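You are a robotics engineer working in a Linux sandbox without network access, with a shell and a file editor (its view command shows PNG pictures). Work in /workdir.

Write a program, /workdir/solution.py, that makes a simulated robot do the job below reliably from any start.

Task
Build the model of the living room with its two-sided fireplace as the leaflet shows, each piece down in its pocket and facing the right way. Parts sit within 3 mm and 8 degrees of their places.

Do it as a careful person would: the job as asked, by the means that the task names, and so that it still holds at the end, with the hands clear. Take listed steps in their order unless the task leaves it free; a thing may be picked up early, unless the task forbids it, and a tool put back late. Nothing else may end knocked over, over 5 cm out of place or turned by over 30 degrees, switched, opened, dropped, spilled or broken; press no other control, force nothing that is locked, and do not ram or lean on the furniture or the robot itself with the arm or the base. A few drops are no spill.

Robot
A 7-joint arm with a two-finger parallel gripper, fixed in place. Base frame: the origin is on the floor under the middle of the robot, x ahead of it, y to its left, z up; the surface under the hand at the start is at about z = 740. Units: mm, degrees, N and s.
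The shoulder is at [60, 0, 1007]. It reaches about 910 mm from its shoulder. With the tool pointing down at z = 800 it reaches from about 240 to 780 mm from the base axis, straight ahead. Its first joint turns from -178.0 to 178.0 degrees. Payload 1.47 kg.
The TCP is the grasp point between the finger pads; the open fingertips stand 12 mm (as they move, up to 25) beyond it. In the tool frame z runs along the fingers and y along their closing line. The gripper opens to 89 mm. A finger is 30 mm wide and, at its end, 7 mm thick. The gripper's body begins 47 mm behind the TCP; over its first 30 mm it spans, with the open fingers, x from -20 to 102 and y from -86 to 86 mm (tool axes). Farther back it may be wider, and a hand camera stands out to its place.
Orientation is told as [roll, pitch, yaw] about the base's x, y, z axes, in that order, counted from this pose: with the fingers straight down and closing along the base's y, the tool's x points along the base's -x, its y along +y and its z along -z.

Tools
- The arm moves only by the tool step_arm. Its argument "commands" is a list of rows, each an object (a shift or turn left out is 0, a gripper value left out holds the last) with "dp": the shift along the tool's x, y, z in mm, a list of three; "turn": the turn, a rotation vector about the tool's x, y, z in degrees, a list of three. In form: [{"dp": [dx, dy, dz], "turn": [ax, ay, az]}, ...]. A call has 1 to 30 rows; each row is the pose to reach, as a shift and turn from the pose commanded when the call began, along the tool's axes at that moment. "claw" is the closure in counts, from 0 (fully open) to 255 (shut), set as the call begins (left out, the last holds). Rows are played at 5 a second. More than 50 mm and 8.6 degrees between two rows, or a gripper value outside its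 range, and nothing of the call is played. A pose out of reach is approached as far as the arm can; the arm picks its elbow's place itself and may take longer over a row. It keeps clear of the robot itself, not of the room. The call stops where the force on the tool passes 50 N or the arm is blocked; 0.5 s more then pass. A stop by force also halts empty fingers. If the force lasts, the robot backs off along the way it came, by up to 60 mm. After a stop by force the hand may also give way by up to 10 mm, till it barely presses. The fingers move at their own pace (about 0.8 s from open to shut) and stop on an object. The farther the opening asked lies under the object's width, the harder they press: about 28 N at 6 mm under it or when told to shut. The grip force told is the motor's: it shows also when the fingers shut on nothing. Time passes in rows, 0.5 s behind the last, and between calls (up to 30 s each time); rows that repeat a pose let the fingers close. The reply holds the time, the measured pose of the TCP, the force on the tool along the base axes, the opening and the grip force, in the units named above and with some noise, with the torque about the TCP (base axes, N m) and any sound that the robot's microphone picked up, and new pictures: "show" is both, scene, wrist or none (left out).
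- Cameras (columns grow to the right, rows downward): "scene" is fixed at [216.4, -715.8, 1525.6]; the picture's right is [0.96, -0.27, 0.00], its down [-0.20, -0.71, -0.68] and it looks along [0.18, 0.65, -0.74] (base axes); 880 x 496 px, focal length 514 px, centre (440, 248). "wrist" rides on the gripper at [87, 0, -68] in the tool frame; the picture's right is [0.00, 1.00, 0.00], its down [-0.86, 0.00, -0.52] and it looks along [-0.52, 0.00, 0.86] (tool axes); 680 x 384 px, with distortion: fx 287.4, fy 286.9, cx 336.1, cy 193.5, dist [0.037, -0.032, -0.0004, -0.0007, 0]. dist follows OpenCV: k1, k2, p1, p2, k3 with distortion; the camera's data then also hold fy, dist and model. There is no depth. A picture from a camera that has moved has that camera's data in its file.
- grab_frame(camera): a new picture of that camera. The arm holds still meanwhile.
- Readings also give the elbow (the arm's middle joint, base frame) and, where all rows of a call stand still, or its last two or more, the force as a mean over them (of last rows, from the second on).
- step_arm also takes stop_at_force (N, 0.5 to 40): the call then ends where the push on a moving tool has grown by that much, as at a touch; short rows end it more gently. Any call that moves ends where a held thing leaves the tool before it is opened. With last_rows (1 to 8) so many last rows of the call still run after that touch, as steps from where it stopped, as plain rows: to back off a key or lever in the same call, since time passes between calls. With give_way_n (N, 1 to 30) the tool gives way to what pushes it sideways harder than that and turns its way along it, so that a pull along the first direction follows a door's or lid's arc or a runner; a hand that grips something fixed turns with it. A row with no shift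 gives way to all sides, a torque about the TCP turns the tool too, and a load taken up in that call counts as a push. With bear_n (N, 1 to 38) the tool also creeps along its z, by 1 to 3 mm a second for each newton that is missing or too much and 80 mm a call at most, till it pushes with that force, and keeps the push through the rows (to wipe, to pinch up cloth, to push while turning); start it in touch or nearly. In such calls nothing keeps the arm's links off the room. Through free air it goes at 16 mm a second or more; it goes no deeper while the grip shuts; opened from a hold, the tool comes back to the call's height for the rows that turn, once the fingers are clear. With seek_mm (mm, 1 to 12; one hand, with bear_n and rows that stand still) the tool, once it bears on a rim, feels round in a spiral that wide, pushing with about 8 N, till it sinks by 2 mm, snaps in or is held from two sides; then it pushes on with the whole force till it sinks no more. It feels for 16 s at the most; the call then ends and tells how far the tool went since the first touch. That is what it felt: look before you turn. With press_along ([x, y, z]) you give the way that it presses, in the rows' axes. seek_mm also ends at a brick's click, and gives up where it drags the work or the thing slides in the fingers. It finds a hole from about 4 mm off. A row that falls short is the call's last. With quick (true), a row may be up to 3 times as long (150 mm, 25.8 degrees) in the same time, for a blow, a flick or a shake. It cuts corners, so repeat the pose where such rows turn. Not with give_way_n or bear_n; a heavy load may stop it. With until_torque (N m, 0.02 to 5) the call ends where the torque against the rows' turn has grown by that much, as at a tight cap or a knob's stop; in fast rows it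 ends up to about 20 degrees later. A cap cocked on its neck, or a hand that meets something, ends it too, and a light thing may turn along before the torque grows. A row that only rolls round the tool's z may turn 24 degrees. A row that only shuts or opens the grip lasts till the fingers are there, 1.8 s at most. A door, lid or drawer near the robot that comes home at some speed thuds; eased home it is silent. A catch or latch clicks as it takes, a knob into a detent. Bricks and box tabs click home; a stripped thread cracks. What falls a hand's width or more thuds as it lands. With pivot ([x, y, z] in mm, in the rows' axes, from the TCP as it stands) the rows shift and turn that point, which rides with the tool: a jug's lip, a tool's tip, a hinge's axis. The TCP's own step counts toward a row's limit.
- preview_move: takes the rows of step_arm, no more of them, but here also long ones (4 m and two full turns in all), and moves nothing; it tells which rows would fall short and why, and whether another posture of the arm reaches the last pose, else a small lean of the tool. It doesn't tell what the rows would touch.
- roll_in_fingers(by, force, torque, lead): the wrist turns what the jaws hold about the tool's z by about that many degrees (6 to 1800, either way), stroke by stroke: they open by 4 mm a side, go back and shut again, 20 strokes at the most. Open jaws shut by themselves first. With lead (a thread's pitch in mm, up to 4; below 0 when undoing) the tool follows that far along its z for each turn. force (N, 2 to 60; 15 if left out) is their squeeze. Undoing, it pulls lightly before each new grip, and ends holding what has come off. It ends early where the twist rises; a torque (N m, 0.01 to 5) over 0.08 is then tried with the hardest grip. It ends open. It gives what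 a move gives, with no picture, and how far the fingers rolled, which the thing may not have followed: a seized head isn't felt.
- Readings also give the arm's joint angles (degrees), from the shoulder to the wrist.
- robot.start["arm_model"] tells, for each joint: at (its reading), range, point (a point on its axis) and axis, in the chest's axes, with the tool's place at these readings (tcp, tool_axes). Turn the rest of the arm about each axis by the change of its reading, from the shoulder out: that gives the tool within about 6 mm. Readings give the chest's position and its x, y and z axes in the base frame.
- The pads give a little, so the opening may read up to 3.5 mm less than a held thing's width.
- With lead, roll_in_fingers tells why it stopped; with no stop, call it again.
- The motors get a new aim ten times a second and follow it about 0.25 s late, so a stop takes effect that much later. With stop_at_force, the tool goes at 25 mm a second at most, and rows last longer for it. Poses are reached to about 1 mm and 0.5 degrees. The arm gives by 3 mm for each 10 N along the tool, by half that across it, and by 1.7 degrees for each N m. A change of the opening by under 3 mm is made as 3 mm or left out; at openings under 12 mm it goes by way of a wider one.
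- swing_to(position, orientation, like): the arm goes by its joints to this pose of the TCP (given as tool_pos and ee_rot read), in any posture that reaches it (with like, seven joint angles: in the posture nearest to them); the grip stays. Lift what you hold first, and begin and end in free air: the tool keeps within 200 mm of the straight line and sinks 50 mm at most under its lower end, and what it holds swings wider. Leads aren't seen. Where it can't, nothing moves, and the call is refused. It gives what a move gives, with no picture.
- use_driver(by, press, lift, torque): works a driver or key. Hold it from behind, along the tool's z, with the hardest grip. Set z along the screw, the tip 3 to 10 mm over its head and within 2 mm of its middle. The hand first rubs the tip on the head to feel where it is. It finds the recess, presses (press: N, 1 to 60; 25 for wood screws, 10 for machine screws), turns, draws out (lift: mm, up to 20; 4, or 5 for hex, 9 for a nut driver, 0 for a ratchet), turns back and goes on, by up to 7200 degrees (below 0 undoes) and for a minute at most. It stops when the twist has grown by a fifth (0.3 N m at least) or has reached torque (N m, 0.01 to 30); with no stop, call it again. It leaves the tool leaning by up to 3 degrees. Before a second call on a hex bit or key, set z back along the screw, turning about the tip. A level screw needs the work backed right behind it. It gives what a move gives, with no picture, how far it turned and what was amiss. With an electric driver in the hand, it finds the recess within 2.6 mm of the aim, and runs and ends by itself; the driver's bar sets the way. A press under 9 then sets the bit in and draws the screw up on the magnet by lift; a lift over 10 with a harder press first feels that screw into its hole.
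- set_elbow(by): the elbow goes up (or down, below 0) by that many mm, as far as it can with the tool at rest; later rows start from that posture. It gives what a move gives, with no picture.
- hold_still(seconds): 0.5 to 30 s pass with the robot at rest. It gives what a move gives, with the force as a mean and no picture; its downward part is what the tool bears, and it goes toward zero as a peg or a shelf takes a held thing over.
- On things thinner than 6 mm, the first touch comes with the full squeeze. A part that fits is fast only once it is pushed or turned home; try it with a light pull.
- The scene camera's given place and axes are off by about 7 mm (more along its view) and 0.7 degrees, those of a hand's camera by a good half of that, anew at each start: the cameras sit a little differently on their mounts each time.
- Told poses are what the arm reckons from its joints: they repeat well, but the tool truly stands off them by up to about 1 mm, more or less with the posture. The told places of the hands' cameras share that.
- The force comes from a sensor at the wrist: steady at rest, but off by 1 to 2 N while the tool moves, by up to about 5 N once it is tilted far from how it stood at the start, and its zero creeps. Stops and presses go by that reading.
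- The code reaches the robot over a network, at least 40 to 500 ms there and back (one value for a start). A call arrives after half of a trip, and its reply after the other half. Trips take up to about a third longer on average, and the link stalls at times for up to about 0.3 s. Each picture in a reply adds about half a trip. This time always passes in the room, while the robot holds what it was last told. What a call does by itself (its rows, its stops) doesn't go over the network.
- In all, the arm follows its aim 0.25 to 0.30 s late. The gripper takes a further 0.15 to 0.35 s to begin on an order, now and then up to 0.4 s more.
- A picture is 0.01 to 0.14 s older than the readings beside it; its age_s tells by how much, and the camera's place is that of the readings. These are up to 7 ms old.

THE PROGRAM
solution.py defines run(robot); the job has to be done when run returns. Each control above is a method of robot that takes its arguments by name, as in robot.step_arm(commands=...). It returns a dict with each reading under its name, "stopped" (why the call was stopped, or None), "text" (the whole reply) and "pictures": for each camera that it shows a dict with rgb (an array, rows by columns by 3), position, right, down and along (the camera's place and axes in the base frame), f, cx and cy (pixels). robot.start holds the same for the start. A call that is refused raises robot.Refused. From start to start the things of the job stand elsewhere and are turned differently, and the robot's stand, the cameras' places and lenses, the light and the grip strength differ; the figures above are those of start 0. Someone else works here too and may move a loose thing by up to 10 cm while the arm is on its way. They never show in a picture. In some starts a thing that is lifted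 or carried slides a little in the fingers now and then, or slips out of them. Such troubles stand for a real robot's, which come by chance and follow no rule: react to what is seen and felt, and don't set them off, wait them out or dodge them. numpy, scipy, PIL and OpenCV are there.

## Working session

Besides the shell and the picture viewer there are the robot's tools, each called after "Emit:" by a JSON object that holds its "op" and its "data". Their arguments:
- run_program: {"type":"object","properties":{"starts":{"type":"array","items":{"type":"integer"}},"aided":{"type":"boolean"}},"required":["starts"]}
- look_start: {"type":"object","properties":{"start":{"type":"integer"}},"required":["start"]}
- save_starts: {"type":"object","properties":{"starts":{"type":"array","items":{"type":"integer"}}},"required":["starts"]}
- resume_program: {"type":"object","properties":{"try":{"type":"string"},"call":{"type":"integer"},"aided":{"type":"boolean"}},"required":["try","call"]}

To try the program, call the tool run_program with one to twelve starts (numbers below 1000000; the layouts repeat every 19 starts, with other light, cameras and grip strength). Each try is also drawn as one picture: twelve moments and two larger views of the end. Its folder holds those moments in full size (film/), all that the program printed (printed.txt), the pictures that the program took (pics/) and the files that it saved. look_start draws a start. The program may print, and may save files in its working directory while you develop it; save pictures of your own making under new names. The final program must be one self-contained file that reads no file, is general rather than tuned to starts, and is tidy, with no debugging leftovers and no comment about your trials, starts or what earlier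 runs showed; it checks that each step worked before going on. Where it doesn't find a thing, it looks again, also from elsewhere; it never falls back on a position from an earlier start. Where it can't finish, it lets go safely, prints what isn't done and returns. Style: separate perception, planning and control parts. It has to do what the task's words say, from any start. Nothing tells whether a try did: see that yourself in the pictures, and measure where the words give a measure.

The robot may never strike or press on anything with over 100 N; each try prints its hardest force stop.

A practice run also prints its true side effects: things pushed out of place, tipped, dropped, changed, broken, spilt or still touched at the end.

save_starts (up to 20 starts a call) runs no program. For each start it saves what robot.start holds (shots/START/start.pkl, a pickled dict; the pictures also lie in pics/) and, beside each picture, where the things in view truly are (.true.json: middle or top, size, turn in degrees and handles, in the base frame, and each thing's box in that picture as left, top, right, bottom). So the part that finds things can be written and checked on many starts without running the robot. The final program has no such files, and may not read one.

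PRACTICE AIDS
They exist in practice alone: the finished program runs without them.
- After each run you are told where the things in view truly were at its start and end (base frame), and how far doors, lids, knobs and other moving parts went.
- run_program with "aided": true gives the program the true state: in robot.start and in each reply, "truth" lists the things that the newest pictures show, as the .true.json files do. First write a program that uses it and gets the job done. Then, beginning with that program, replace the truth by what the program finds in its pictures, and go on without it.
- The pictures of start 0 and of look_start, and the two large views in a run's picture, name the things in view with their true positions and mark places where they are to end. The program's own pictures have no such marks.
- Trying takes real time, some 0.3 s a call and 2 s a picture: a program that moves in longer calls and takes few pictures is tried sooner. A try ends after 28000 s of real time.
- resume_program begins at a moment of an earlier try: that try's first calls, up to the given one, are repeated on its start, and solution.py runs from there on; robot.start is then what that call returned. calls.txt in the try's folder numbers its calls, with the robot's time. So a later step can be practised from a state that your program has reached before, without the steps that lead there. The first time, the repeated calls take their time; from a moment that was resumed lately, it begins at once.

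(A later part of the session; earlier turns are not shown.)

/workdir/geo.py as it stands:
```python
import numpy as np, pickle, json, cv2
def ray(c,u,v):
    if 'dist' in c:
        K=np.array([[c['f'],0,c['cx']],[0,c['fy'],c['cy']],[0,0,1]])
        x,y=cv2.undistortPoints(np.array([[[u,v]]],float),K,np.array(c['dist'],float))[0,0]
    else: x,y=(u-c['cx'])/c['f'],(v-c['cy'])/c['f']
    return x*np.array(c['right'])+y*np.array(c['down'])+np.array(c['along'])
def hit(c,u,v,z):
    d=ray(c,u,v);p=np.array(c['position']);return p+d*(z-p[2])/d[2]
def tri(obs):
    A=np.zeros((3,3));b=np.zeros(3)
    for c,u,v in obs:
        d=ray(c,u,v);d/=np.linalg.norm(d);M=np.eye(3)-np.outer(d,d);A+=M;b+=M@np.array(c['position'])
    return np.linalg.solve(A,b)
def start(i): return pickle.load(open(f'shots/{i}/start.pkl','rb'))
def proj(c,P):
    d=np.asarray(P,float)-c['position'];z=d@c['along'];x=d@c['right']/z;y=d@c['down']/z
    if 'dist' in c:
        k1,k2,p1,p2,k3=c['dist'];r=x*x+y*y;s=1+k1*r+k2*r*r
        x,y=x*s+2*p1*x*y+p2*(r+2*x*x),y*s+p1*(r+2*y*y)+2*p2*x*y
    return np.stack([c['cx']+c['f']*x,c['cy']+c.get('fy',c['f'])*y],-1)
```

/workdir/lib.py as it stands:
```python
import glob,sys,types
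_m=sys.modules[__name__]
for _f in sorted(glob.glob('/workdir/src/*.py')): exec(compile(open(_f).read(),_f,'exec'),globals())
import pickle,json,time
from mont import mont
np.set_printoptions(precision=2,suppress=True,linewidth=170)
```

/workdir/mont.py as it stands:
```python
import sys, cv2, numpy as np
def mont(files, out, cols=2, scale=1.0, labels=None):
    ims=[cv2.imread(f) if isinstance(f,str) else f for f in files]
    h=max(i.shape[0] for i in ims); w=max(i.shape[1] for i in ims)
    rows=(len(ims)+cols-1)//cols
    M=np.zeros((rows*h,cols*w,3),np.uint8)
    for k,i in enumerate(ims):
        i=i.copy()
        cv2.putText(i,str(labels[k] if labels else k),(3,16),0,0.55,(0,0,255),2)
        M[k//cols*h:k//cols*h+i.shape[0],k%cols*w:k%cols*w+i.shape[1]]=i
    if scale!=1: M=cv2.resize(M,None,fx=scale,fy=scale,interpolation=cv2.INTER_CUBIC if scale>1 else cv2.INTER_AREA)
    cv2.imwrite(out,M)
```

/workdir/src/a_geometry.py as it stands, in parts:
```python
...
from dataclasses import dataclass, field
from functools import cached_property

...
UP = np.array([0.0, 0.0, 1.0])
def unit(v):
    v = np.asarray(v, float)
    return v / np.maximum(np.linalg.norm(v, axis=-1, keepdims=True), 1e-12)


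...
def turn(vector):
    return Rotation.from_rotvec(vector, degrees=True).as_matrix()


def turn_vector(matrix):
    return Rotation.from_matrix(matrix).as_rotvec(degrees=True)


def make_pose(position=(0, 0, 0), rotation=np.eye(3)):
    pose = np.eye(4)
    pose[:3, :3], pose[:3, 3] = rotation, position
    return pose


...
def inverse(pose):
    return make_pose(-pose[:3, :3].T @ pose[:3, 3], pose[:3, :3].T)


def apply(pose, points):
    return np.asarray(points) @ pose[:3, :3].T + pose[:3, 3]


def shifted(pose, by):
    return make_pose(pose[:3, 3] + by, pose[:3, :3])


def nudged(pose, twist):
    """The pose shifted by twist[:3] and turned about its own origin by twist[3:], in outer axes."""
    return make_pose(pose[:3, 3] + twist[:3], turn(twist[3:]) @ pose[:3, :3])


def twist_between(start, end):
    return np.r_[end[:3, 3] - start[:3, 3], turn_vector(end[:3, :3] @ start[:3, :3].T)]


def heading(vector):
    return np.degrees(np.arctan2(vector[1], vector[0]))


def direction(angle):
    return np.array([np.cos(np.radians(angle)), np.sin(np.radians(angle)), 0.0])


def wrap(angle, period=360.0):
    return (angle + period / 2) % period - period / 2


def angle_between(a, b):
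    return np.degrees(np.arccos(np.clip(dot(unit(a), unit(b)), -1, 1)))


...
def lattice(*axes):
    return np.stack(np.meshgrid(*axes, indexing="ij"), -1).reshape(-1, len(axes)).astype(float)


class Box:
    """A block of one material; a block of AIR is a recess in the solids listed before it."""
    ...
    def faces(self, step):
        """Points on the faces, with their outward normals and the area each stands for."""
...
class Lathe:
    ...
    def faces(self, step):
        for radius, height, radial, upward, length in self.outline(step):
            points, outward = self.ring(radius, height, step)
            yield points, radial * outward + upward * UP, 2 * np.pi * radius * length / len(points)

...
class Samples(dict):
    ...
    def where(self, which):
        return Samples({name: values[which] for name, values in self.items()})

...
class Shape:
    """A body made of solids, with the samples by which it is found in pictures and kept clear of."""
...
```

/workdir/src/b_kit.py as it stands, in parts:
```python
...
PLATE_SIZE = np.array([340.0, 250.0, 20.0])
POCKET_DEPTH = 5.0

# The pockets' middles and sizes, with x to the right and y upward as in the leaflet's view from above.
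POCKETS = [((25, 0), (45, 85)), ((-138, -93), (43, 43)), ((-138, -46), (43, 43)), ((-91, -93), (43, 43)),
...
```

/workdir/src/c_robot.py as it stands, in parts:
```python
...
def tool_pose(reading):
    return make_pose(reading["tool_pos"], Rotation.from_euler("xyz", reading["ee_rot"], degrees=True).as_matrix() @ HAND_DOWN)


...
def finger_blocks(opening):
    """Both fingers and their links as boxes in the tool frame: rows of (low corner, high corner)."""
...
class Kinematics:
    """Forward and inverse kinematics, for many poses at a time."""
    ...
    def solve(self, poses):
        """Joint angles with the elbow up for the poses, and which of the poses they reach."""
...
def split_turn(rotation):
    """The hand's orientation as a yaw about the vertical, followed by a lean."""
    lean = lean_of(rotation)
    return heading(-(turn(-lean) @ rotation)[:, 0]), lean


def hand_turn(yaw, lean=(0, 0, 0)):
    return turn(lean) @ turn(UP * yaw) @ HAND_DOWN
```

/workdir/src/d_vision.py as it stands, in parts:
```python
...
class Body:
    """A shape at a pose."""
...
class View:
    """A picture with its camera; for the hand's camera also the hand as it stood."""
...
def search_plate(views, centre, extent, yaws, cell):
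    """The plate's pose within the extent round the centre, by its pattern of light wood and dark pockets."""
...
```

View /workdir/v/a.png

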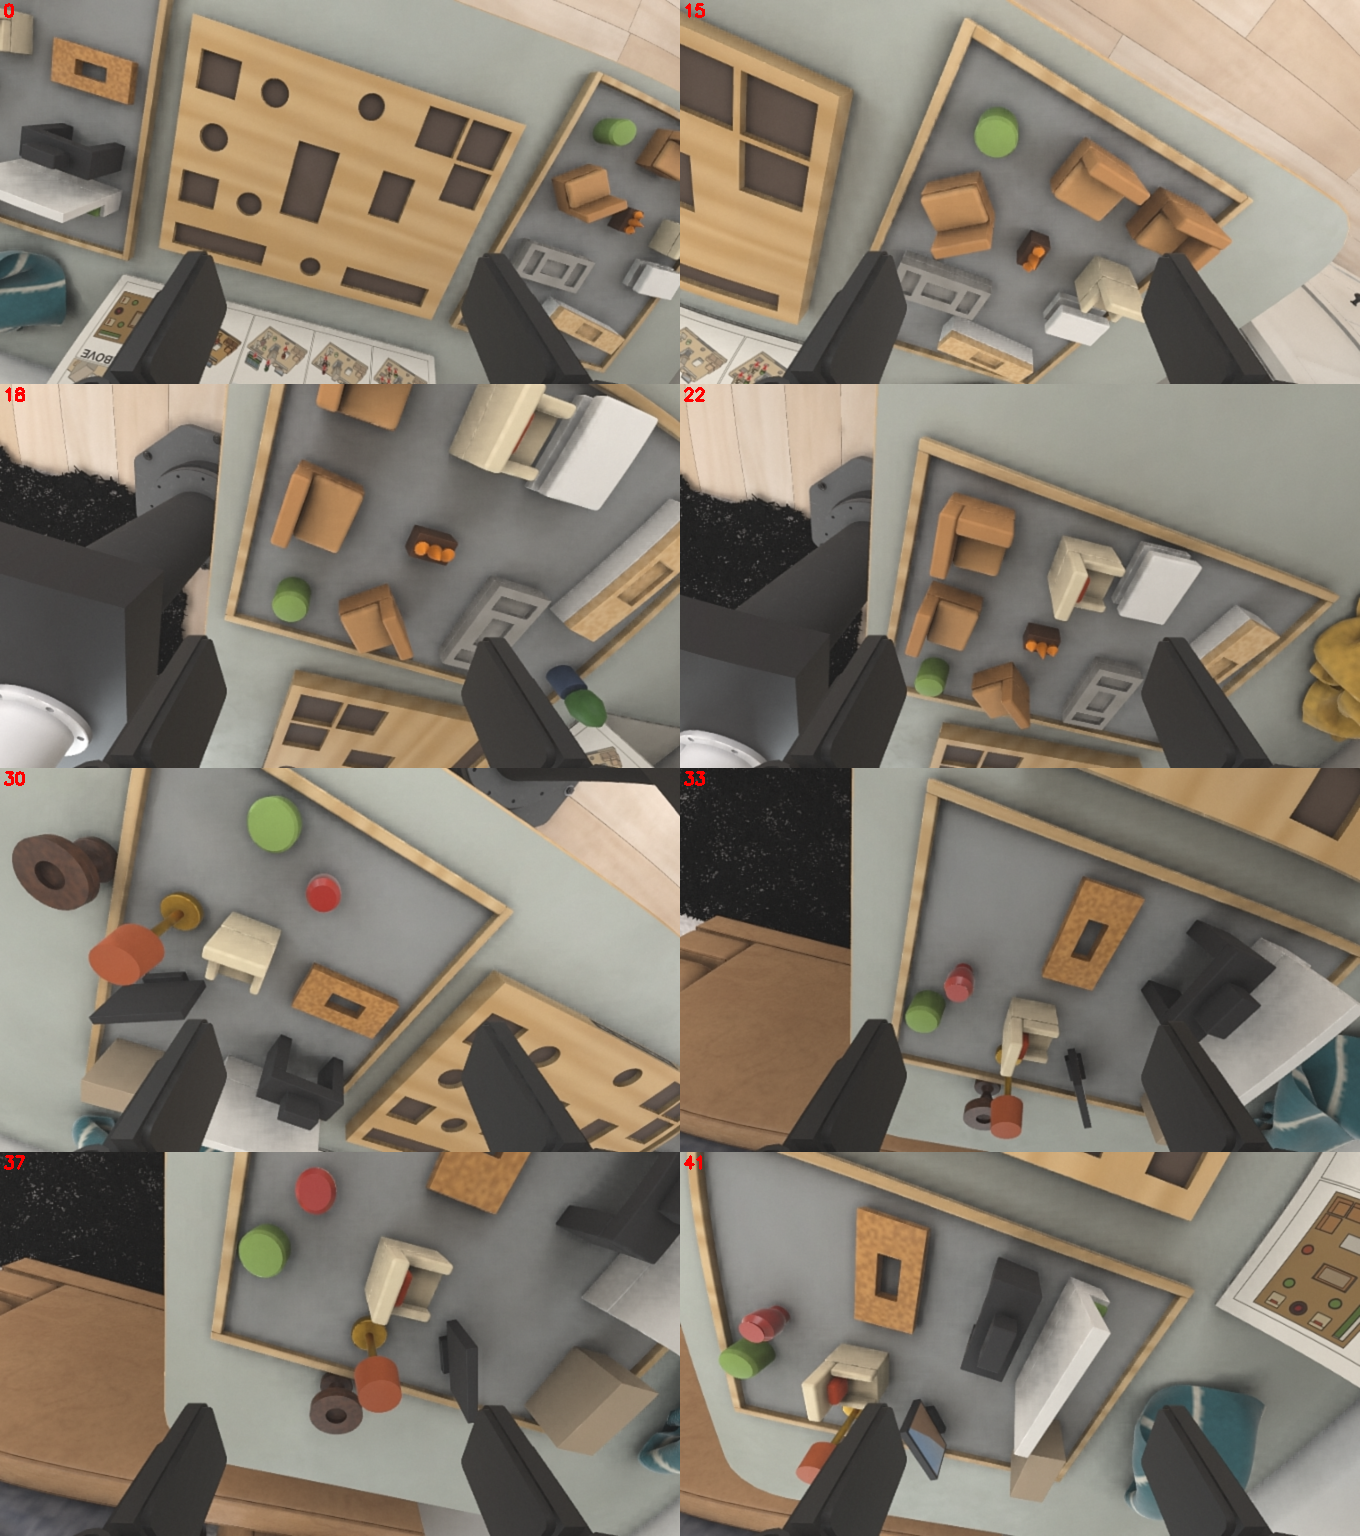

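```bash
cd /workdir && cat > src/f_planning.py <<'E'
# ======================================================================================
# Planning: what is in the way, where to look from, and how to get there
# ======================================================================================

MAP_LOW, MAP_SIZE = np.array([-720, -380]), np.array([1440, 800])
MAX_LEAN = 58.0


def block_skin(block, step):
    """Points on a box's faces."""
    axes = [np.linspace(low, high, int(np.ceil((high - low) / step)) + 1) for low, high in block.T]
    points = lattice(*axes)
    return points[(np.isclose(points, block[0]) | np.isclose(points, block[1])).any(1)]


@cache
def body_points():
    return np.vstack([block_skin(block, 14) for block in BODY_BLOCKS])


@cache
def finger_points(opening):
    return np.vstack([block_skin(block, 5 if row < 4 else 12) for row, block in enumerate(finger_blocks(opening))])


def apply_all(poses, points):
    return points @ poses[:, :3, :3].transpose(0, 2, 1) + poses[:, None, :3, 3]


class Terrain:
    """The height of whatever stands on the table, on a millimetre map; what clears it can also be lifted."""

    def __init__(self, frame, bodies):
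        self.local = inverse(frame)
        x, y = np.meshgrid(*[low + np.arange(size) for low, size in zip(MAP_LOW, MAP_SIZE)], indexing="ij", sparse=True)
        behind = y - BACK_OF_WORKPLACE
        self.heights = np.maximum(behind * np.where(behind > 185, 10, 1.75), 135 * ((behind > 0) & (np.abs(x) > 250)))
        self.heights = (self.heights + frame[2, 3]).astype(np.float32)
        for body in bodies:
            points = body.points
            np.maximum.at(self.heights, self.cells(points), points[:, 2])
        self.heights = cv2.morphologyEx(self.heights, cv2.MORPH_CLOSE, np.ones((5, 5)))
        self.widened = {}

    def cells(self, points):
        cells = np.clip(np.rint(apply(self.local, points)[..., :2] - MAP_LOW).astype(int), 0, MAP_SIZE - 1)
        return cells[..., 0], cells[..., 1]

    def height_at(self, points, margin):
        """The greatest height within the margin of each point."""
        if margin not in self.widened:
            kind = cv2.MORPH_ELLIPSE if margin < 10 else cv2.MORPH_RECT
            self.widened[margin] = cv2.dilate(self.heights, cv2.getStructuringElement(kind, (2 * margin + 1,) * 2))
        return self.widened[margin][self.cells(points)]

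    def headroom(self, poses, points, margin):
        """For each pose, how far the points that ride with it stay above the terrain."""
        placed = apply_all(poses, points)
        return (placed[..., 2] - self.height_at(placed, margin)).min(1)


def glide(start, goal, about=0.0, step=40.0):
    """Poses on the straight way to the goal, short enough for rows; the hand yaws by roughly the given angle."""
    (yaw, lean), (end_yaw, end_lean) = split_turn(start[:3, :3]), split_turn(goal[:3, :3])
    spin, shift = about + wrap(end_yaw - yaw - about), goal[:3, 3] - start[:3, 3]
    count = int(max(np.linalg.norm(shift) / step, (abs(spin) + 1.1 * np.linalg.norm(end_lean - lean)) / 7.8)) + 1
    return [make_pose(start[:3, 3] + share * shift, hand_turn(yaw + share * spin, lean + share * (end_lean - lean)))
            for share in np.arange(1, count + 1) / count]


def at_height(pose, height):
    return shifted(pose, UP * (height - pose[2, 3]))


class Navigator:
    """Finds reachable, free hand poses and the ways between them."""

    def __init__(self, kinematics, hub):
        self.kinematics, self.hub = kinematics, hub

    def sweep(self, start, goal):
        """The straight way on which the wrist turns within its range."""
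        first, last = self.kinematics.solve([start, goal])[0]
        return glide(start, goal, (last[0] - first[0]) - (last[6] - first[6]))

    def reaches(self, path):
        joints, reached = self.kinematics.solve(path)
        return reached.all() and np.all(np.abs(np.diff(joints, axis=0)) < 35)

    def route(self, terrain, start, goal, points):
        """Up, across as low as is safe, and down: directly if the arm can, else by way of the hub."""
        yaw, end_yaw = split_turn(start[:3, :3])[0], split_turn(goal[:3, :3])[0]
        stops = [[]] + [[make_pose(self.hub, hand_turn(angle))] for angle in (yaw, end_yaw, heading(self.hub) + 180)]
        options = []
        for via in stops:
            corners = [start] + [at_height(pose, max(start[2, 3], goal[2, 3])) for pose in via] + [goal]
            across = np.array([start] + [pose for a, b in zip(corners, corners[1:]) for pose in self.sweep(a, b)])
            fine = np.array([pose for a, b in zip(across, across[1:]) for pose in glide(a, b, step=18)])
            room = terrain.headroom(fine, points, 16) - 14
            height = (fine[:, 2, 3] - room).max() if room.min() < 0 else 0
            across[:, 2, 3] = np.maximum(across[:, 2, 3], height)
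            path = glide(start, across[0]) + list(across) + [across[-1]] + glide(across[-1], goal)
            if self.reaches(path):
                options.append((height + 60 * len(via), len(options), path))
                if height < self.hub[2]:
                    break
        return min(options)[2] if options else None

    def viewpoint(self, terrain, camera, target, eye, preferred_yaw=None):
        """The hand pose, leaning as little as it can, that puts the camera at the eye, facing the target."""
        along = unit(target - eye)
        right = unit(np.cross(along, direction(45) + UP))
        poses = np.array([make_pose(eye, np.c_[right, np.cross(along, right), along] @ turn(UP * roll)) @ inverse(camera)
                          for roll in range(0, 360, 12)])
        cost = angle_between(poses[:, :3, 2], -UP)
        joints, usable = self.kinematics.solve(poses)
        usable &= (cost < MAX_LEAN) & (np.abs(joints[:, 6]) < 160)
        usable &= terrain.headroom(poses, np.vstack([body_points(), finger_points(89)]), 16) > 16
        if preferred_yaw is not None:
            cost += 0.1 * np.abs(wrap(heading(-poses[:, :3, 0].T) - preferred_yaw))
        return poses[np.where(usable, cost, np.inf).argmin()] if usable.any() else None

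    def tour(self, terrain, camera, target, stations, start):
        """Viewpoints on the target for rows of (bearing, angle from the vertical, distance), in a handy order."""
        poses = []
        for bearing, slant, distance in stations:
            for swerve, share in ((0, 1), (20, 1), (-20, 1), (0, 0.6), (45, 0.8), (-45, 0.8)):
                angle = np.radians(slant * share)
                eye = target + distance * (np.sin(angle) * direction(bearing + swerve) + np.cos(angle) * UP)
                pose = self.viewpoint(terrain, camera, target, eye, bearing + 180)
                if pose is not None:
                    poses.append(pose)
                    break
        wrist = self.kinematics.solve([start] + poses)[0][:, 6]
        return [poses[i] for i in np.argsort(wrist[1:] * -np.sign(wrist[0]))]


E
cat > src/h_control.py <<'E'
# ======================================================================================
# Control
# ======================================================================================


class Arm:
    """Plays planned poses on the robot and keeps its latest reading."""

    def __init__(self, robot):
        self.robot, self.reading = robot, robot.start

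    @property
    def pose(self):
        return tool_pose(self.reading)

    @property
    def opening(self):
        return self.reading["gripper_width"]

    def play(self, poses, **options):
        """One call of step_arm; True if nothing stopped it."""
        steps = inverse(self.pose) @ np.array(poses)
        rows = [{"dp": step[:3, 3].tolist(), "turn": turn_vector(step[:3, :3]).tolist()} for step in steps]
        self.reading = self.robot.step_arm(commands=rows, **options)
        return not self.reading["stopped"]

    def follow(self, path, look=False):
        """Along the path, in as many calls as it needs, with a picture at the end if wanted."""
        path = list(path) + [path[-1]] * (3 if look else 1)
        while path:
            turned = Rotation.from_matrix(np.array(path)[:30, :3, :3] @ self.pose[:3, :3].T).magnitude()
            count = int(np.argmax(np.r_[turned > np.radians(165), True]))
            count -= 4 * (0 < len(path) - count < 4)
            if not self.play(path[:count], show="wrist" if look and count == len(path) else "none"):
                return False
            path = path[count:]
        return True


E
sed -i 's/from functools import cached_property/from functools import cache, cached_property/' src/a_geometry.py
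python3 - <<'E'
s=open('/workdir/src/b_kit.py').read()
s=s.replace("POCKET_DEPTH = 5.0\n","POCKET_DEPTH = 5.0\nBACK_OF_WORKPLACE = 170.0  # farther behind the plate's middle stand the leaflet, the wall and other things\n")
open('/workdir/src/b_kit.py','w').write(s)
E
cat > build.py <<'E'
import glob,sys
s=''.join(open(f).read() for f in sorted(glob.glob('/workdir/src/*.py')))
for f in sys.argv[1:]: s+='\n\n'+open(f).read()
open('/workdir/solution.py','w').write(s.rstrip()+'\n')
E
mkdir -p dev; cat > dev/survey.py <<'E'
import pickle,time
def run(robot):
    arm=Arm(robot); kin=Kinematics(robot.start); log=[]
    vs=[View(robot.start,'scene'),View(robot.start)]
    plate,sc=search_plate(vs,np.array([450,0,760.]),520,np.arange(0,360,4),5)
    plate,sc=search_plate(vs,plate[:3,3],30,heading(plate[:3,0])+np.arange(-4,4,.5),2.5)
    frame=shifted(plate,-20*UP)
    nav=Navigator(kin,apply(frame,[0,-80,240]))
    unknown=Body(Shape(Box(WOOD,1200,420,(0,85)),step=3.0),shifted(frame,0*UP))
    terrain=Terrain(frame,[unknown])
    camera=inverse(vs[1].tool)@vs[1].told
    pts=np.vstack([body_points(),finger_points(89)])
    def visit(target,stations,tag):
        yaw=heading(frame[:3,0])
        for p in nav.tour(terrain,camera,target,[(b+yaw,s,d) for b,s,d in stations],arm.pose):
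            path=nav.route(terrain,arm.pose,p,pts)
            if path is None: print('no route',tag); continue
            ok=arm.follow(path,look=True); r=arm.reading
            err=twist_between(p,arm.pose)
            if not ok or np.abs(err).max()>1.5: print(tag,'ERR',r['stopped'],err.round(1),r['joint angles'])
            if ok:
                r=dict(r);r['tag']=tag;r['goal']=p;r['plate']=plate;r['rows']=len(path);log.append(r)
    visit(plate[:3,3],[(0,31,270),(90,31,270),(180,31,270),(270,31,270),(45,5,250),(225,5,250),(135,5,250)],'plate')
    for side in (-1,1):
        visit(apply(frame,[side*335,-10,25]),[(0,31,320),(60,31,320),(120,31,320),(180,31,320),(240,31,320),(300,31,320),(0,3,330)],side)
    print(len(log),'views; time',arm.reading['time_s'],'J3',[round(r['joint angles'][2]) for r in log])
    pickle.dump(log,open('log.pkl','wb'))
E
cat > t.py <<'E'
from lib import *
from geo import start
PL=pickle.load(open('plates.pkl','rb'))
for i in range(19):
    s=start(i);t=time.time();kin=Kinematics(s);plate=PL[i];frame=shifted(plate,-20*UP)
    nav=Navigator(kin,apply(frame,[0,-80,240]))
    unknown=Body(Shape(Box(WOOD,1200,420,(0,85)),step=3.0),frame)
    terrain=Terrain(frame,[unknown]);v=View(s);camera=inverse(v.tool)@v.told
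    pts=np.vstack([body_points(),finger_points(89)]);pose=v.tool;out=[]
    yaw=heading(frame[:3,0])
    for target,st in [(plate[:3,3],[(0,31,270),(90,31,270),(180,31,270),(270,31,270),(45,5,250),(225,5,250),(135,5,250)])]+[(apply(frame,[side*335,-10,25]),[(0,31,320),(60,31,320),(120,31,320),(180,31,320),(240,31,320),(300,31,320),(0,3,330)]) for side in (-1,1)]:
        for p in nav.tour(terrain,camera,target,[(b+yaw,s_,d) for b,s_,d in st],pose):
            path=nav.route(terrain,pose,p,pts)
            out.append('X' if path is None else f"{len(path)}/{angle_between(p[:3,2],-UP):.0f}")
            if path is not None: pose=p
        out.append('|')
    print(i,' '.join(out),round(time.time()-t,1), np.round(s['tool_pos']),np.round(s['joint angles']),np.round(s['chest position']))
E
python3 t.py
```

```text
0 14/26 14/1 14/26 14/2 16/1 13/26 22/2 | 17/28 9/1 12/2 12/2 13/1 13/1 11/14 | 19/1 13/2 12/2 12/1 9/28 17/2 10/20 | 0.9 [ 383.  166. 1032.] [  62.  -26.  -28.  128.  -12.   76. -141.] [   0.   -0. 1007.]
1 10/26 14/1 15/26 14/0 14/26 15/1 14/1 | 19/28 10/1 14/3 12/3 14/1 12/1 10/29 | 18/1 14/3 10/4 15/1 9/28 15/1 10/29 | 0.9 [ 373.  274. 1089.] [  44.  -12.   -3.  110.   -1.   82. -138.] [  -0.   -0. 1007.]
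2 9/26 14/1 15/26 14/2 13/26 14/2 12/10 | 15/28 10/2 13/2 13/2 12/1 12/2 11/18 | 18/1 12/2 13/2 13/2 9/28 15/1 9/34 | 0.9 [ 385.  370. 1063.] [  48.    2.    0.   98.    0.   79. -131.] [   0.    0. 1007.]
3 9/26 14/1 13/26 15/2 15/3 12/26 16/28 | 12/23 11/28 10/3 12/1 15/4 11/1 13/3 | 20/1 17/13 11/13 13/10 9/28 17/1 11/15 | 1.0 [ 446.  269. 1056.] [  34.   -2.    0.  104.    0.   78. -145.] [  -0.   -0. 1007.]
4 X X X X X X X | X X X X X X X | X X X X X X X | 3.9 [ 507.  -22. 1082.] [  89.  -34.  -69.  103.  -32.   91. -157.] [   0.   -0. 1007.]
5 X X X X X X X | X X X X X X X | X X X X X X X | 3.4 [460.  44. 985.] [  89.  -44.  -65.  125.  -40.   80. -140.] [  -0.    0. 1007.]
6 9/26 14/0 15/26 13/0 14/26 14/3 12/10 | 12/3 13/29 13/0 14/13 12/6 14/3 11/19 | 22/38 11/0 12/1 12/0 13/3 10/28 17/0 | 0.9 [ 407.  345. 1044.] [  43.    2.    2.  102.   -0.   76. -135.] [   0.    0. 1007.]
7 X X X X X X X | X X X X X X X | X X X X X X X | 3.5 [ 461.   34. 1008.] [  89.  -46.  -63.  122.  -40.   85. -141.] [   0.   -0. 1007.]
8 15/30 13/2 15/26 14/2 13/26 14/3 14/26 | 12/39 11/2 13/3 12/1 12/1 13/2 9/28 | 22/4 12/1 15/28 9/2 13/1 12/1 12/3 | 0.9 [ 440. -145. 1047.] [-46. -15.  22. 119.   6.  76. 154.] [  -0.   -0. 1007.]
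9 23/56 23/26 13/2 14/26 13/2 14/26 15/1 | 15/28 8/1 12/3 13/2 14/2 12/1 10/28 | 18/2 14/2 13/3 12/1 8/28 15/2 10/23 | 0.9 [ 375.  175. 1017.] [  64.  -27.  -30.  131.  -13.   73. -139.] [   0.   -0. 1007.]
10 12/34 11/26 13/3 14/26 15/1 13/26 15/0 | 12/0 12/28 13/1 12/0 13/3 12/0 11/10 | 26/40 13/3 13/0 12/1 12/0 9/28 15/2 | 0.9 [ 384.  125. 1092.] [  74.  -35.  -38.  120.  -20.   89. -138.] [  -0.   -0. 1007.]
11 14/26 14/1 14/26 14/2 16/1 13/26 12/48 | 13/28 9/1 12/1 12/1 12/1 13/2 10/26 | 18/1 12/1 12/1 12/1 9/28 17/1 11/14 | 0.8 [ 376.  110. 1083.] [  67.  -36.  -34.  123.  -19.   88. -141.] [  -0.   -0. 1007.]
12 25/26 13/2 16/1 14/26 14/1 14/26 16/42 | 23/7 11/3 13/1 12/2 13/1 12/2 9/28 | 20/32 9/1 17/28 9/2 12/1 13/2 12/1 | 0.9 [ 456.  -82. 1044.] [-96. -44.  61. 117.  38.  89. 135.] [  -0.   -0. 1007.]
13 13/26 14/0 15/26 13/1 14/26 14/3 12/9 | 12/3 13/29 12/1 14/11 14/0 12/3 11/25 | 18/0 12/0 13/1 13/3 10/28 17/1 9/33 | 0.9 [ 378.  102. 1038.] [  67.  -38.  -37.  131.  -22.   82. -140.] [  -0.   -0. 1007.]
14 19/40 12/2 15/26 14/2 16/3 12/26 19/26 | 12/34 9/2 13/3 12/1 12/1 13/2 9/28 | 21/10 12/1 15/28 9/2 13/1 12/1 12/3 | 0.9 [ 389. -251. 1048.] [-38. -13.   1. 117.   0.  76. 142.] [   0.    0. 1007.]
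15 11/26 13/2 14/26 15/2 13/26 15/1 14/0 | 19/28 10/1 12/2 13/1 13/2 12/0 9/33 | 17/2 13/1 10/1 15/1 9/28 15/2 11/24 | 0.9 [ 227.  317. 1031.] [  63.  -23.   -1.  129.   -0.   74. -118.] [  -0.    0. 1007.]
16 X X X X X X X | X X X X X X X | X X X X X X X | 3.7 [ 459.  -64. 1004.] [-96. -50.  64. 122.  43.  87. 134.] [  -0.    0. 1007.]
17 10/3 24/26 13/1 16/3 14/26 14/1 12/26 | 15/1 13/1 13/2 12/2 12/1 9/28 11/39 | 27/1 12/2 17/28 9/1 12/8 14/2 13/1 | 0.9 [ 475. -211. 1084.] [-27.  -3.   0. 101.   0.  82. 153.] [   0.   -0. 1007.]
18 12/1 22/26 13/0 16/1 16/3 13/26 20/26 | 15/1 13/3 12/1 13/0 12/0 9/28 10/38 | 24/13 12/3 15/28 9/0 14/10 14/1 12/3 | 0.9 [ 455.  -86. 1048.] [-97. -44.  60. 116.  38.  90. 134.] [  -0.   -0. 1007.]
```

```bash
cd /workdir && python3 - <<'E'
s=open('src/h_control.py').read()
s=s.replace('''    def follow(self, path, look=False):''','''    def limber_up(self):
        """Turns the wrist away from its limit and raises the elbow, the posture that all plans assume."""
        spin = np.clip(self.reading["joint angles"][6], -75, 75)
        self.follow(glide(self.pose, nudged(self.pose, np.r_[0, 0, 0, spin * UP])))
        self.reading = self.robot.set_elbow(by=150)

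    def follow(self, path, look=False):''')
open('src/h_control.py','w').write(s)
s=open('dev/survey.py').read()
s=s.replace("    def visit(","    arm.limber_up();print(arm.reading['joint angles'],arm.reading['stopped'])\n    def visit(")
open('dev/survey.py','w').write(s)
E
python3 build.py dev/survey.py
```

```text
(no output)
```

Emit:
{"op": "run_program", "data": {"starts": [4,3]}}

```text
start 4: the program ran to its end; ended at 102 s after 23 calls; force stops 0; side effects: none; picture: runs/007_start4/film.png
truly, at the start (base frame, mm): model hearth middle [206.0, 608.0, 753.0], turned 48.0 degrees; model log fire middle [87.0, 577.0, 760.0], turned 8.0 degrees; model firebox middle [604.0, 206.0, 776.0], turned -48.0 degrees; model mantel middle [531.0, 181.0, 750.0], turned 47.0 degrees; model chimney middle [731.0, 203.0, 768.0], turned 49.0 degrees; model sofa corner middle [5.0, 579.0, 766.0], turned -41.0 degrees; model sofa seat middle [58.0, 526.0, 766.0], turned -47.0 degrees; model sofa seat middle [167.0, 532.0, 766.0], turned -48.0 degrees; model coffee table middle [109.0, 701.0, 757.0], turned -134.0 degrees; model media unit middle [-41.0, 621.0, 753.0], turned 45.0 degrees; model television middle [569.0, 262.0, 767.0], turned 136.0 degrees; model ottoman middle [113.0, 508.0, 758.0], turned -138.0 degrees; model ottoman middle [495.0, 115.0, 758.0], turned -118.0 degrees; model armchair middle [59.0, 635.0, 771.0], turned -39.0 degrees; model armchair middle [569.0, 47.0, 771.0], turned 169.0 degrees; model pedestal table middle [629.0, 0.0, 760.0], turned 134.0 degrees
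truly, at the end (base frame, mm): model hearth middle [206.0, 608.0, 753.0], turned 48.0 degrees; model log fire middle [87.0, 577.0, 760.0], turned 8.0 degrees; model firebox middle [604.0, 206.0, 776.0], turned -48.0 degrees; model mantel middle [531.0, 181.0, 750.0], turned 47.0 degrees; model chimney middle [731.0, 203.0, 768.0], turned 49.0 degrees; model sofa corner middle [5.0, 579.0, 766.0], turned -41.0 degrees; model sofa seat middle [58.0, 526.0, 766.0], turned -47.0 degrees; model sofa seat middle [167.0, 532.0, 766.0], turned -48.0 degrees; model coffee table middle [109.0, 701.0, 757.0], turned -134.0 degrees; model media unit middle [-41.0, 621.0, 753.0], turned 45.0 degrees; model television middle [569.0, 262.0, 767.0], turned 136.0 degrees; model ottoman middle [113.0, 508.0, 758.0], turned -138.0 degrees; model ottoman middle [495.0, 115.0, 758.0], turned -118.0 degrees; model armchair middle [59.0, 635.0, 771.0], turned -39.0 degrees; model armchair middle [569.0, 47.0, 771.0], turned 169.0 degrees; model pedestal table middle [629.0, 0.0, 760.0], turned 134.0 degrees
[68.1, -14.6, -62.5, 104.2, -13.1, 83.1, -97.0] None
-1 ERR None [-0.2 -0.7 -1.6 -0.1  0.1  0.1] [106.9, 31.0, -42.3, 82.4, 21.5, 76.2, 110.6]
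1 ERR None [ 2.   1.6 -0.6 -0.1  0.   0.2] [18.8, -3.7, -20.3, 129.4, 43.9, 51.8, -157.8]
21 views; time 101.4 J3 [-41, -56, -64, -64, -54, -54, -68, -42, -26, -11, 0, 6, 20, 28, -20, -9, -16, -27, -39, -54, -57]

start 3: the program ran to its end; ended at 98 s after 23 calls; force stops 0; side effects: none; picture: runs/007_start3/film.png
truly, at the start (base frame, mm): model hearth middle [272.0, 580.0, 753.0], turned 50.0 degrees; model log fire middle [194.0, 579.0, 760.0], turned 125.0 degrees; model firebox middle [627.0, 171.0, 776.0], turned -145.0 degrees; model mantel middle [757.0, 187.0, 750.0], turned -114.0 degrees; model chimney middle [840.0, 235.0, 768.0], turned 56.0 degrees; model sofa corner middle [72.0, 545.0, 766.0], turned -39.0 degrees; model sofa seat middle [126.0, 493.0, 766.0], turned -45.0 degrees; model sofa seat middle [221.0, 514.0, 766.0], turned 41.0 degrees; model coffee table middle [205.0, 667.0, 757.0], turned 134.0 degrees; model media unit middle [252.0, 700.0, 758.0], turned -40.0 degrees; model television middle [880.0, 178.0, 764.0], turned 73.0 degrees; model ottoman middle [183.0, 444.0, 758.0], turned -42.0 degrees; model ottoman middle [676.0, 225.0, 758.0], turned 36.0 degrees; model armchair middle [124.0, 603.0, 771.0], turned -37.0 degrees; model armchair middle [690.0, 34.0, 771.0], turned 139.0 degrees; model pedestal table middle [713.0, 137.0, 765.0], turned -37.0 degrees
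truly, at the end (base frame, mm): model hearth middle [272.0, 580.0, 753.0], turned 50.0 degrees; model log fire middle [194.0, 579.0, 760.0], turned 125.0 degrees; model firebox middle [627.0, 171.0, 776.0], turned -145.0 degrees; model mantel middle [757.0, 187.0, 750.0], turned -114.0 degrees; model chimney middle [840.0, 235.0, 768.0], turned 56.0 degrees; model sofa corner middle [72.0, 545.0, 766.0], turned -39.0 degrees; model sofa seat middle [126.0, 493.0, 766.0], turned -45.0 degrees; model sofa seat middle [221.0, 514.0, 766.0], turned 41.0 degrees; model coffee table middle [205.0, 667.0, 757.0], turned 134.0 degrees; model media unit middle [252.0, 700.0, 758.0], turned -40.0 degrees; model television middle [880.0, 178.0, 764.0], turned 73.0 degrees; model ottoman middle [183.0, 444.0, 758.0], turned -42.0 degrees; model ottoman middle [676.0, 225.0, 758.0], turned 36.0 degrees; model armchair middle [124.0, 603.0, 771.0], turned -37.0 degrees; model armchair middle [690.0, 34.0, 771.0], turned 139.0 degrees; model pedestal table middle [713.0, 137.0, 765.0], turned -37.0 degrees
[32.6, -1.7, 2.1, 104.2, 0.2, 77.6, -70.0] None
-1 ERR None [ 0.3  1.6 -0.5 -0.3 -0.  -0.3] [96.4, 6.3, -10.1, 113.4, -25.5, 57.5, 158.8]
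1 ERR None [-0.9 -0.2  1.9 -0.4 -0.1  0.1] [12.9, 37.8, 12.0, 63.7, -7.2, 78.7, -116.5]
21 views; time 97.2 J3 [14, 5, 4, -6, -25, -24, -29, -10, -6, -4, 4, 16, 26, 38, 12, -4, -6, -14, -30, -28, -45]
```

```bash
cd /workdir && cat > t.py <<'E'
from lib import *
from geo import start
for i in (4,3):
    L=pickle.load(open(f'runs/007_start{i}/log.pkl','rb'));kin=Kinematics(start(i))
    for r in L:
        print(r['tag'],r['time_s'],r['rows'],twist_between(r['goal'],tool_pose(r)).round(1),np.round(r['joint angles']),kin.solve([r['goal']])[0][0].round(),r['elbow'],r['force'])
    print(L[0]['text'])
E
python3 t.py; cat runs/007_start4/calls.txt | head -4
```

```text
plate 9.9 17 [ 0.3  0.5  0.4 -0.1  0.  -0.2] [  70.   35.  -41.   86.   37.   90. -151.] [  40.   29.    0.   88.   19.   82. -140.] [162.0, 175.9, 1224.0] [0.2, -1.0, 0.3]
plate 14.3 13 [-0.7 -0.5  0.5  0.2 -0.   0.1] [105.  23. -56. 106.  21.  64. -96.] [ 56.  14.   0. 106.   0.  61. -81.] [66.0, 148.0, 1264.9] [0.1, -0.2, -0.2]
plate 19.1 14 [ 0.4  0.3  0.3 -0.  -0.2  0.2] [108.  -1. -64. 134.  34.  32. -72.] [ 44.  -0.   0. 134.  35.  33. -73.] [99.2, 33.0, 1300.0] [0.0, -0.6, -0.3]
plate 23.7 14 [-0.1  0.3 -0.2  0.1 -0.1  0.1] [ 99.  37. -64.  95.  36.  70. -19.] [49. 21.  0. 97.  1. 62.  3.] [77.0, 200.0, 1227.0] [0.0, -0.1, 0.0]
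plate 29.0 14 [ 0.4 -0.4 -0.2  0.1  0.1  0. ] [112.   4. -54. 130. -32.  38.  82.] [ 59.   2.   0. 129. -36.  40.  85.] [80.9, 60.9, 1298.0] [-0.2, 1.0, -0.1]
plate 33.7 14 [-0.4 -0.1  0.8 -0.1  0.1 -0. ] [ 93.  19. -54. 109.  17.  62.  80.] [ 44.  12.   0. 109.  -0.  60.  92.] [95.2, 126.0, 1274.0] [-0.2, 0.1, 0.3]
plate 37.9 12 [ 0.3  0.4 -0.2  0.2 -0.  -0.1] [123.  -4. -68. 127. -18.  52. 163.] [ 55.  -1.   0. 128. -14.  51. 160.] [100.1, 28.0, 1301.0] [0.0, 0.6, 0.2]
-1 42.4 12 [-0.2 -0.7 -1.6 -0.1  0.1  0.1] [107.  31. -42.  82.  22.  76. 111.] [ 76.  25.   0.  83.   1.  73. 123.] [40.0, 186.1, 1237.9] [-0.3, 0.2, 0.1]
-1 46.9 13 [-0.4  1.1  0.1 -0.1 -0.  -0.3] [110.  41. -26.  61. -11.  85. 103.] [ 95.  39.   0.  61. -28.  88. 110.] [4.0, 223.0, 1195.8] [-0.1, 1.1, 0.2]
-1 51.3 13 [0.5 0.3 0.4 0.  0.1 0.3] [ 81.  40. -11.  60.   9.  77.  51.] [75. 40.  0. 61.  2. 77. 55.] [104.1, 223.9, 1197.9] [-0.3, 0.0, 0.2]
-1 55.9 13 [ 0.5  0.1 -0.4 -0.1 -0.3 -0.4] [82. 30. -0. 78.  0. 60.  4.] [81. 29.  0. 78.  0. 60.  3.] [88.2, 187.9, 1235.9] [-0.1, -0.1, -0.2]
-1 60.1 12 [-0.6 -0.2  0.2 -0.   0.1  0.2] [ 86.  45.   6.  52.  -8.  80. -36.] [ 89.  45.   0.  53.  -4.  80. -38.] [72.0, 242.9, 1178.0] [-0.2, 0.2, 0.3]
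-1 64.8 14 [ 0.4 -0.2 -0.   0.2  0.2 -0. ] [ 73.  28.  20.  81.  -9.  72. -98.] [  89.   27.    0.   81.    0.   72. -104.] [94.0, 178.0, 1242.9] [-0.3, 0.1, 0.2]
-1 68.9 11 [-0.3  0.2  0.1 -0.  -0.3 -0.2] [  50.   13.   28.  105.   12.   59. -154.] [  75.   12.    0.  104.   19.   61. -160.] [112.9, 101.1, 1282.1] [-0.2, -0.7, 0.3]
1 75.3 22 [ 2.   1.6 -0.6 -0.1  0.   0.2] [  19.   -4.  -20.  129.   44.   52. -158.] [  -2.   -4.    0.  130.   45.   53. -159.] [95.1, -7.0, 1303.0] [-0.2, -0.7, -0.2]
1 79.4 11 [-0.7 -0.6  0.8  0.  -0.2  0.1] [  31.   16.   -9.   97.    2.   69. -116.] [  23.   16.    0.   96.   -1.   70. -114.] [174.0, 58.0, 1276.0] [-0.4, 0.0, 0.4]
1 84.1 14 [ 0.8  0.3 -1.1  0.   0.2 -0. ] [ 34.  29. -16.  78.   7.  72. -52.] [ 22.  28.   0.  79.  -2.  71. -48.] [223.0, 93.1, 1238.0] [-0.4, 0.1, 0.4]
1 88.6 13 [-0.8  0.2  0.2  0.1 -0.  -0.1] [ 31.  43. -27.  58.  15.  82.  -1.] [17. 41.  0. 58. -3. 81.  7.] [272.0, 101.1, 1188.9] [-0.4, 0.2, 0.5]
1 92.8 12 [ 0.8  0.5 -0.5 -0.2  0.1  0.1] [ 35.  37. -39.  71.  22.  80.  45.] [ 9. 32.  0. 73. -1. 77. 57.] [251.8, 92.1, 1214.9] [-0.2, 0.0, 0.4]
1 96.5 9 [ 0.3 -0.3  0.5  0.  -0.1  0.2] [ 74.  18. -54. 104. -14.  57.  78.] [ 27.  12.   0. 103. -31.  62.  89.] [132.9, 105.0, 1276.0] [-0.4, 1.1, 0.7]
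1 101.4 15 [-0.7 -0.  -0.2  0.3  0.1 -0.1] [ 58.  20. -57. 101.  18.  67.  99.] [  8.  12.   0. 101.  -1.  65. 112.] [166.4, 84.9, 1272.0] [-0.4, 0.2, 0.5]
time_s: 9.9
tool_pos: [416.1, 394.4, 910.4]
ee_rot: [0.5, 26.1, -6.2]
force: [0.2, -1.0, 0.3]
mean force: [0.18, -0.77, 0.21]
ft_torque: [0.14, 0.01, -0.06]
gripper_width: 88.7
grip_force: 0.0
joint angles: [69.6, 35.0, -40.6, 85.9, 37.4, 90.4, -151.2]
elbow: [162.0, 175.9, 1224.0]
joints allow a turn about the tool's z of: [340.0, -30.0]
chest position: [0.1, -0.1, 1007.1]
chest axes: [[1.0, 0.0, 0.0], [0.0, 1.0, 0.0], [0.0, 0.0, 1.0]]
plate 9.8 19 [ 0.6  0.   0.1  0.  -0.5 -0. ] [  30.   52.   14.   50.    3.  101. -145.] [  36.   52.    0.   49.   13.  102. -150.] [281.0, 141.0, 1148.1] [0.3, -0.3, 0.9]
plate 14.3 14 [-0.6 -0.2  1.2  0.   0.1 -0. ] [ 44.  20.   5.  99.  -2.  61. -90.] [ 49.  20.   0.  99.   0.  61. -92.] [163.1, 106.9, 1265.0] [0.2, -0.6, 0.4]
plate 18.6 13 [ 0.4  0.7 -0.1  0.1  0.   0.2] [ 30.  15.   4. 113.  33.  47. -89.] [ 34.  14.   0. 113.  34.  47. -89.] [166.2, 65.0, 1277.1] [0.3, -0.9, 0.5]
plate 23.2 14 [ 0.2 -0.6 -0.7 -0.   0.1 -0.2] [ 47.  33.  -6.  79.   7.  69. -17.] [ 43.  33.   0.  79.   3.  69. -15.] [202.0, 145.8, 1223.9] [0.4, 0.0, 0.4]
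plate 27.6 14 [-0.3  0.5 -0.  -0.1 -0.   0.1] [ 72.   8. -25. 126. -26.  27.  56.] [ 47.   7.   0. 126. -31.  28.  60.] [108.0, 76.1, 1290.9] [0.5, -0.1, 0.4]
plate 32.1 14 [-0.  -0.3  0.1  0.1  0.1  0. ] [ 58.  22. -24.  98.  11.  60.  65.] [38. 21.  0. 98.  1. 59. 72.] [160.1, 120.9, 1259.9] [0.0, -0.1, 0.6]
plate 36.6 14 [ 0.5 -0.   0.   0.1 -0.1  0.2] [ 85.   2. -29. 131. -46.  42. 159.] [ 56.   2.   0. 131. -47.  43. 159.] [90.9, 53.1, 1297.9] [0.3, 0.5, 0.2]
-1 40.8 12 [ 0.3  1.6 -0.5 -0.3 -0.  -0.3] [ 96.   6. -10. 113. -26.  58. 159.] [ 87.   6.   0. 114. -27.  57. 159.] [60.0, 83.9, 1293.0] [0.3, -0.1, 0.5]
-1 44.7 11 [-0.3 -0.5  0.1  0.4 -0.1  0.1] [ 93.  37.  -6.  64. -23.  90. 114.] [ 89.  38.   0.  62. -26.  91. 115.] [55.0, 218.0, 1210.2] [0.1, 0.5, 0.5]
-1 48.5 10 [ 0.   0.6 -0.2 -0.4  0.1  0. ] [ 73.  20.  -4.  92.   1.  67. 103.] [ 70.  19.   0.  92.  -1.  66. 104.] [106.0, 140.2, 1265.8] [0.3, -0.3, 0.8]
-1 52.5 12 [ 0.8 -0.7  0.2  0.   0.1 -0.3] [69. 44.  4. 52. -4. 85. 55.] [71. 45.  0. 51. -1. 86. 53.] [142.9, 227.9, 1180.2] [0.2, -0.3, 0.6]
-1 57.2 15 [-0.3  0.   0.2  0.3 -0.   0.2] [ 74.  47.  16.  49. -16.  84.  -8.] [ 81.  47.   0.  48.  -4.  83. -13.] [116.9, 243.1, 1169.2] [0.4, 0.0, 0.8]
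-1 61.1 11 [-0.3 -0.1 -0.4  0.   0.1 -0. ] [ 66.  39.  26.  65. -17.  79. -49.] [ 83.  37.   0.  65.  -0.  77. -58.] [126.9, 212.1, 1205.0] [0.4, -0.4, 0.5]
-1 65.4 13 [ 0.7 -0.4  0.7 -0.1 -0.   0.2] [  54.   26.   38.   87.  -17.   76. -112.] [  83.   22.    0.   87.   -1.   73. -122.] [132.8, 153.2, 1251.8] [0.4, -0.2, 0.5]
1 71.3 20 [-0.9 -0.2  1.9 -0.4 -0.1  0.1] [  13.   38.   12.   64.   -7.   79. -116.] [  20.   37.    0.   64.    1.   78. -120.] [272.1, 60.1, 1206.8] [0.2, -0.3, 0.5]
1 76.5 17 [-0.3 -0.5  0.1  0.2  0.1 -0.2] [ 26.  46.  -4.  52.  -6.  72. -34.] [ 24.  46.   0.  52.  -9.  72. -33.] [285.0, 105.0, 1171.1] [0.4, 0.1, 0.2]
1 80.4 11 [ 0.2 -0.2  0.4  0.  -0.2  0. ] [17. 46. -6. 50.  6. 71. -9.] [15. 47.  0. 50.  2. 71. -7.] [299.0, 69.1, 1171.0] [0.4, 0.2, 0.8]
1 84.7 13 [ 0.6  0.  -0.2 -0.1 -0.   0.2] [ 13.  48. -14.  50.  16.  76.  44.] [ 7. 47.  0. 50.  5. 75. 48.] [308.1, 45.0, 1165.8] [0.1, -0.3, 0.3]
1 88.2 9 [-0.1  0.7  0.4  0.1 -0.2 -0. ] [ 45.  32. -30.  81. -10.  55.  62.] [ 23.  29.   0.  79. -28.  59.  71.] [215.0, 118.9, 1231.9] [0.6, 0.4, 0.2]
1 93.2 17 [-0.5 -0.2 -0.4 -0.1  0.1  0. ] [ 21.  49. -28.  48.  21.  88. 101.] [  8.  47.   0.  48.   0.  86. 109.] [304.1, 67.2, 1164.1] [0.3, 0.0, 0.4]
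1 97.2 11 [ 0.7 -0.1  1.   0.1  0.   0.1] [ 54.  31. -45.  86.   8.  66. 145.] [ 21.  25.   0.  86. -16.  67. 160.] [196.9, 128.2, 1237.9] [0.3, 0.1, 0.8]
time_s: 9.8
tool_pos: [501.3, 396.0, 909.9]
ee_rot: [0.0, 25.7, 6.2]
force: [0.3, -0.3, 0.9]
mean force: [0.42, -0.14, 1.03]
ft_torque: [0.05, -0.01, -0.07]
gripper_width: 88.8
grip_force: 0.0
joint angles: [29.7, 51.9, 14.5, 49.7, 2.9, 100.7, -145.3]
elbow: [281.0, 141.0, 1148.1]
joints allow a turn about the tool's z of: [340.0, -30.0]
chest position: [-0.1, -0.1, 1007.0]
chest axes: [[1.0, 0.0, 0.0], [0.0, 1.0, 0.0], [0.0, 0.0, 1.0]]
1 3.2 s step_arm
2 4.7 s set_elbow
3 9.9 s step_arm
4 14.3 s step_arm
```

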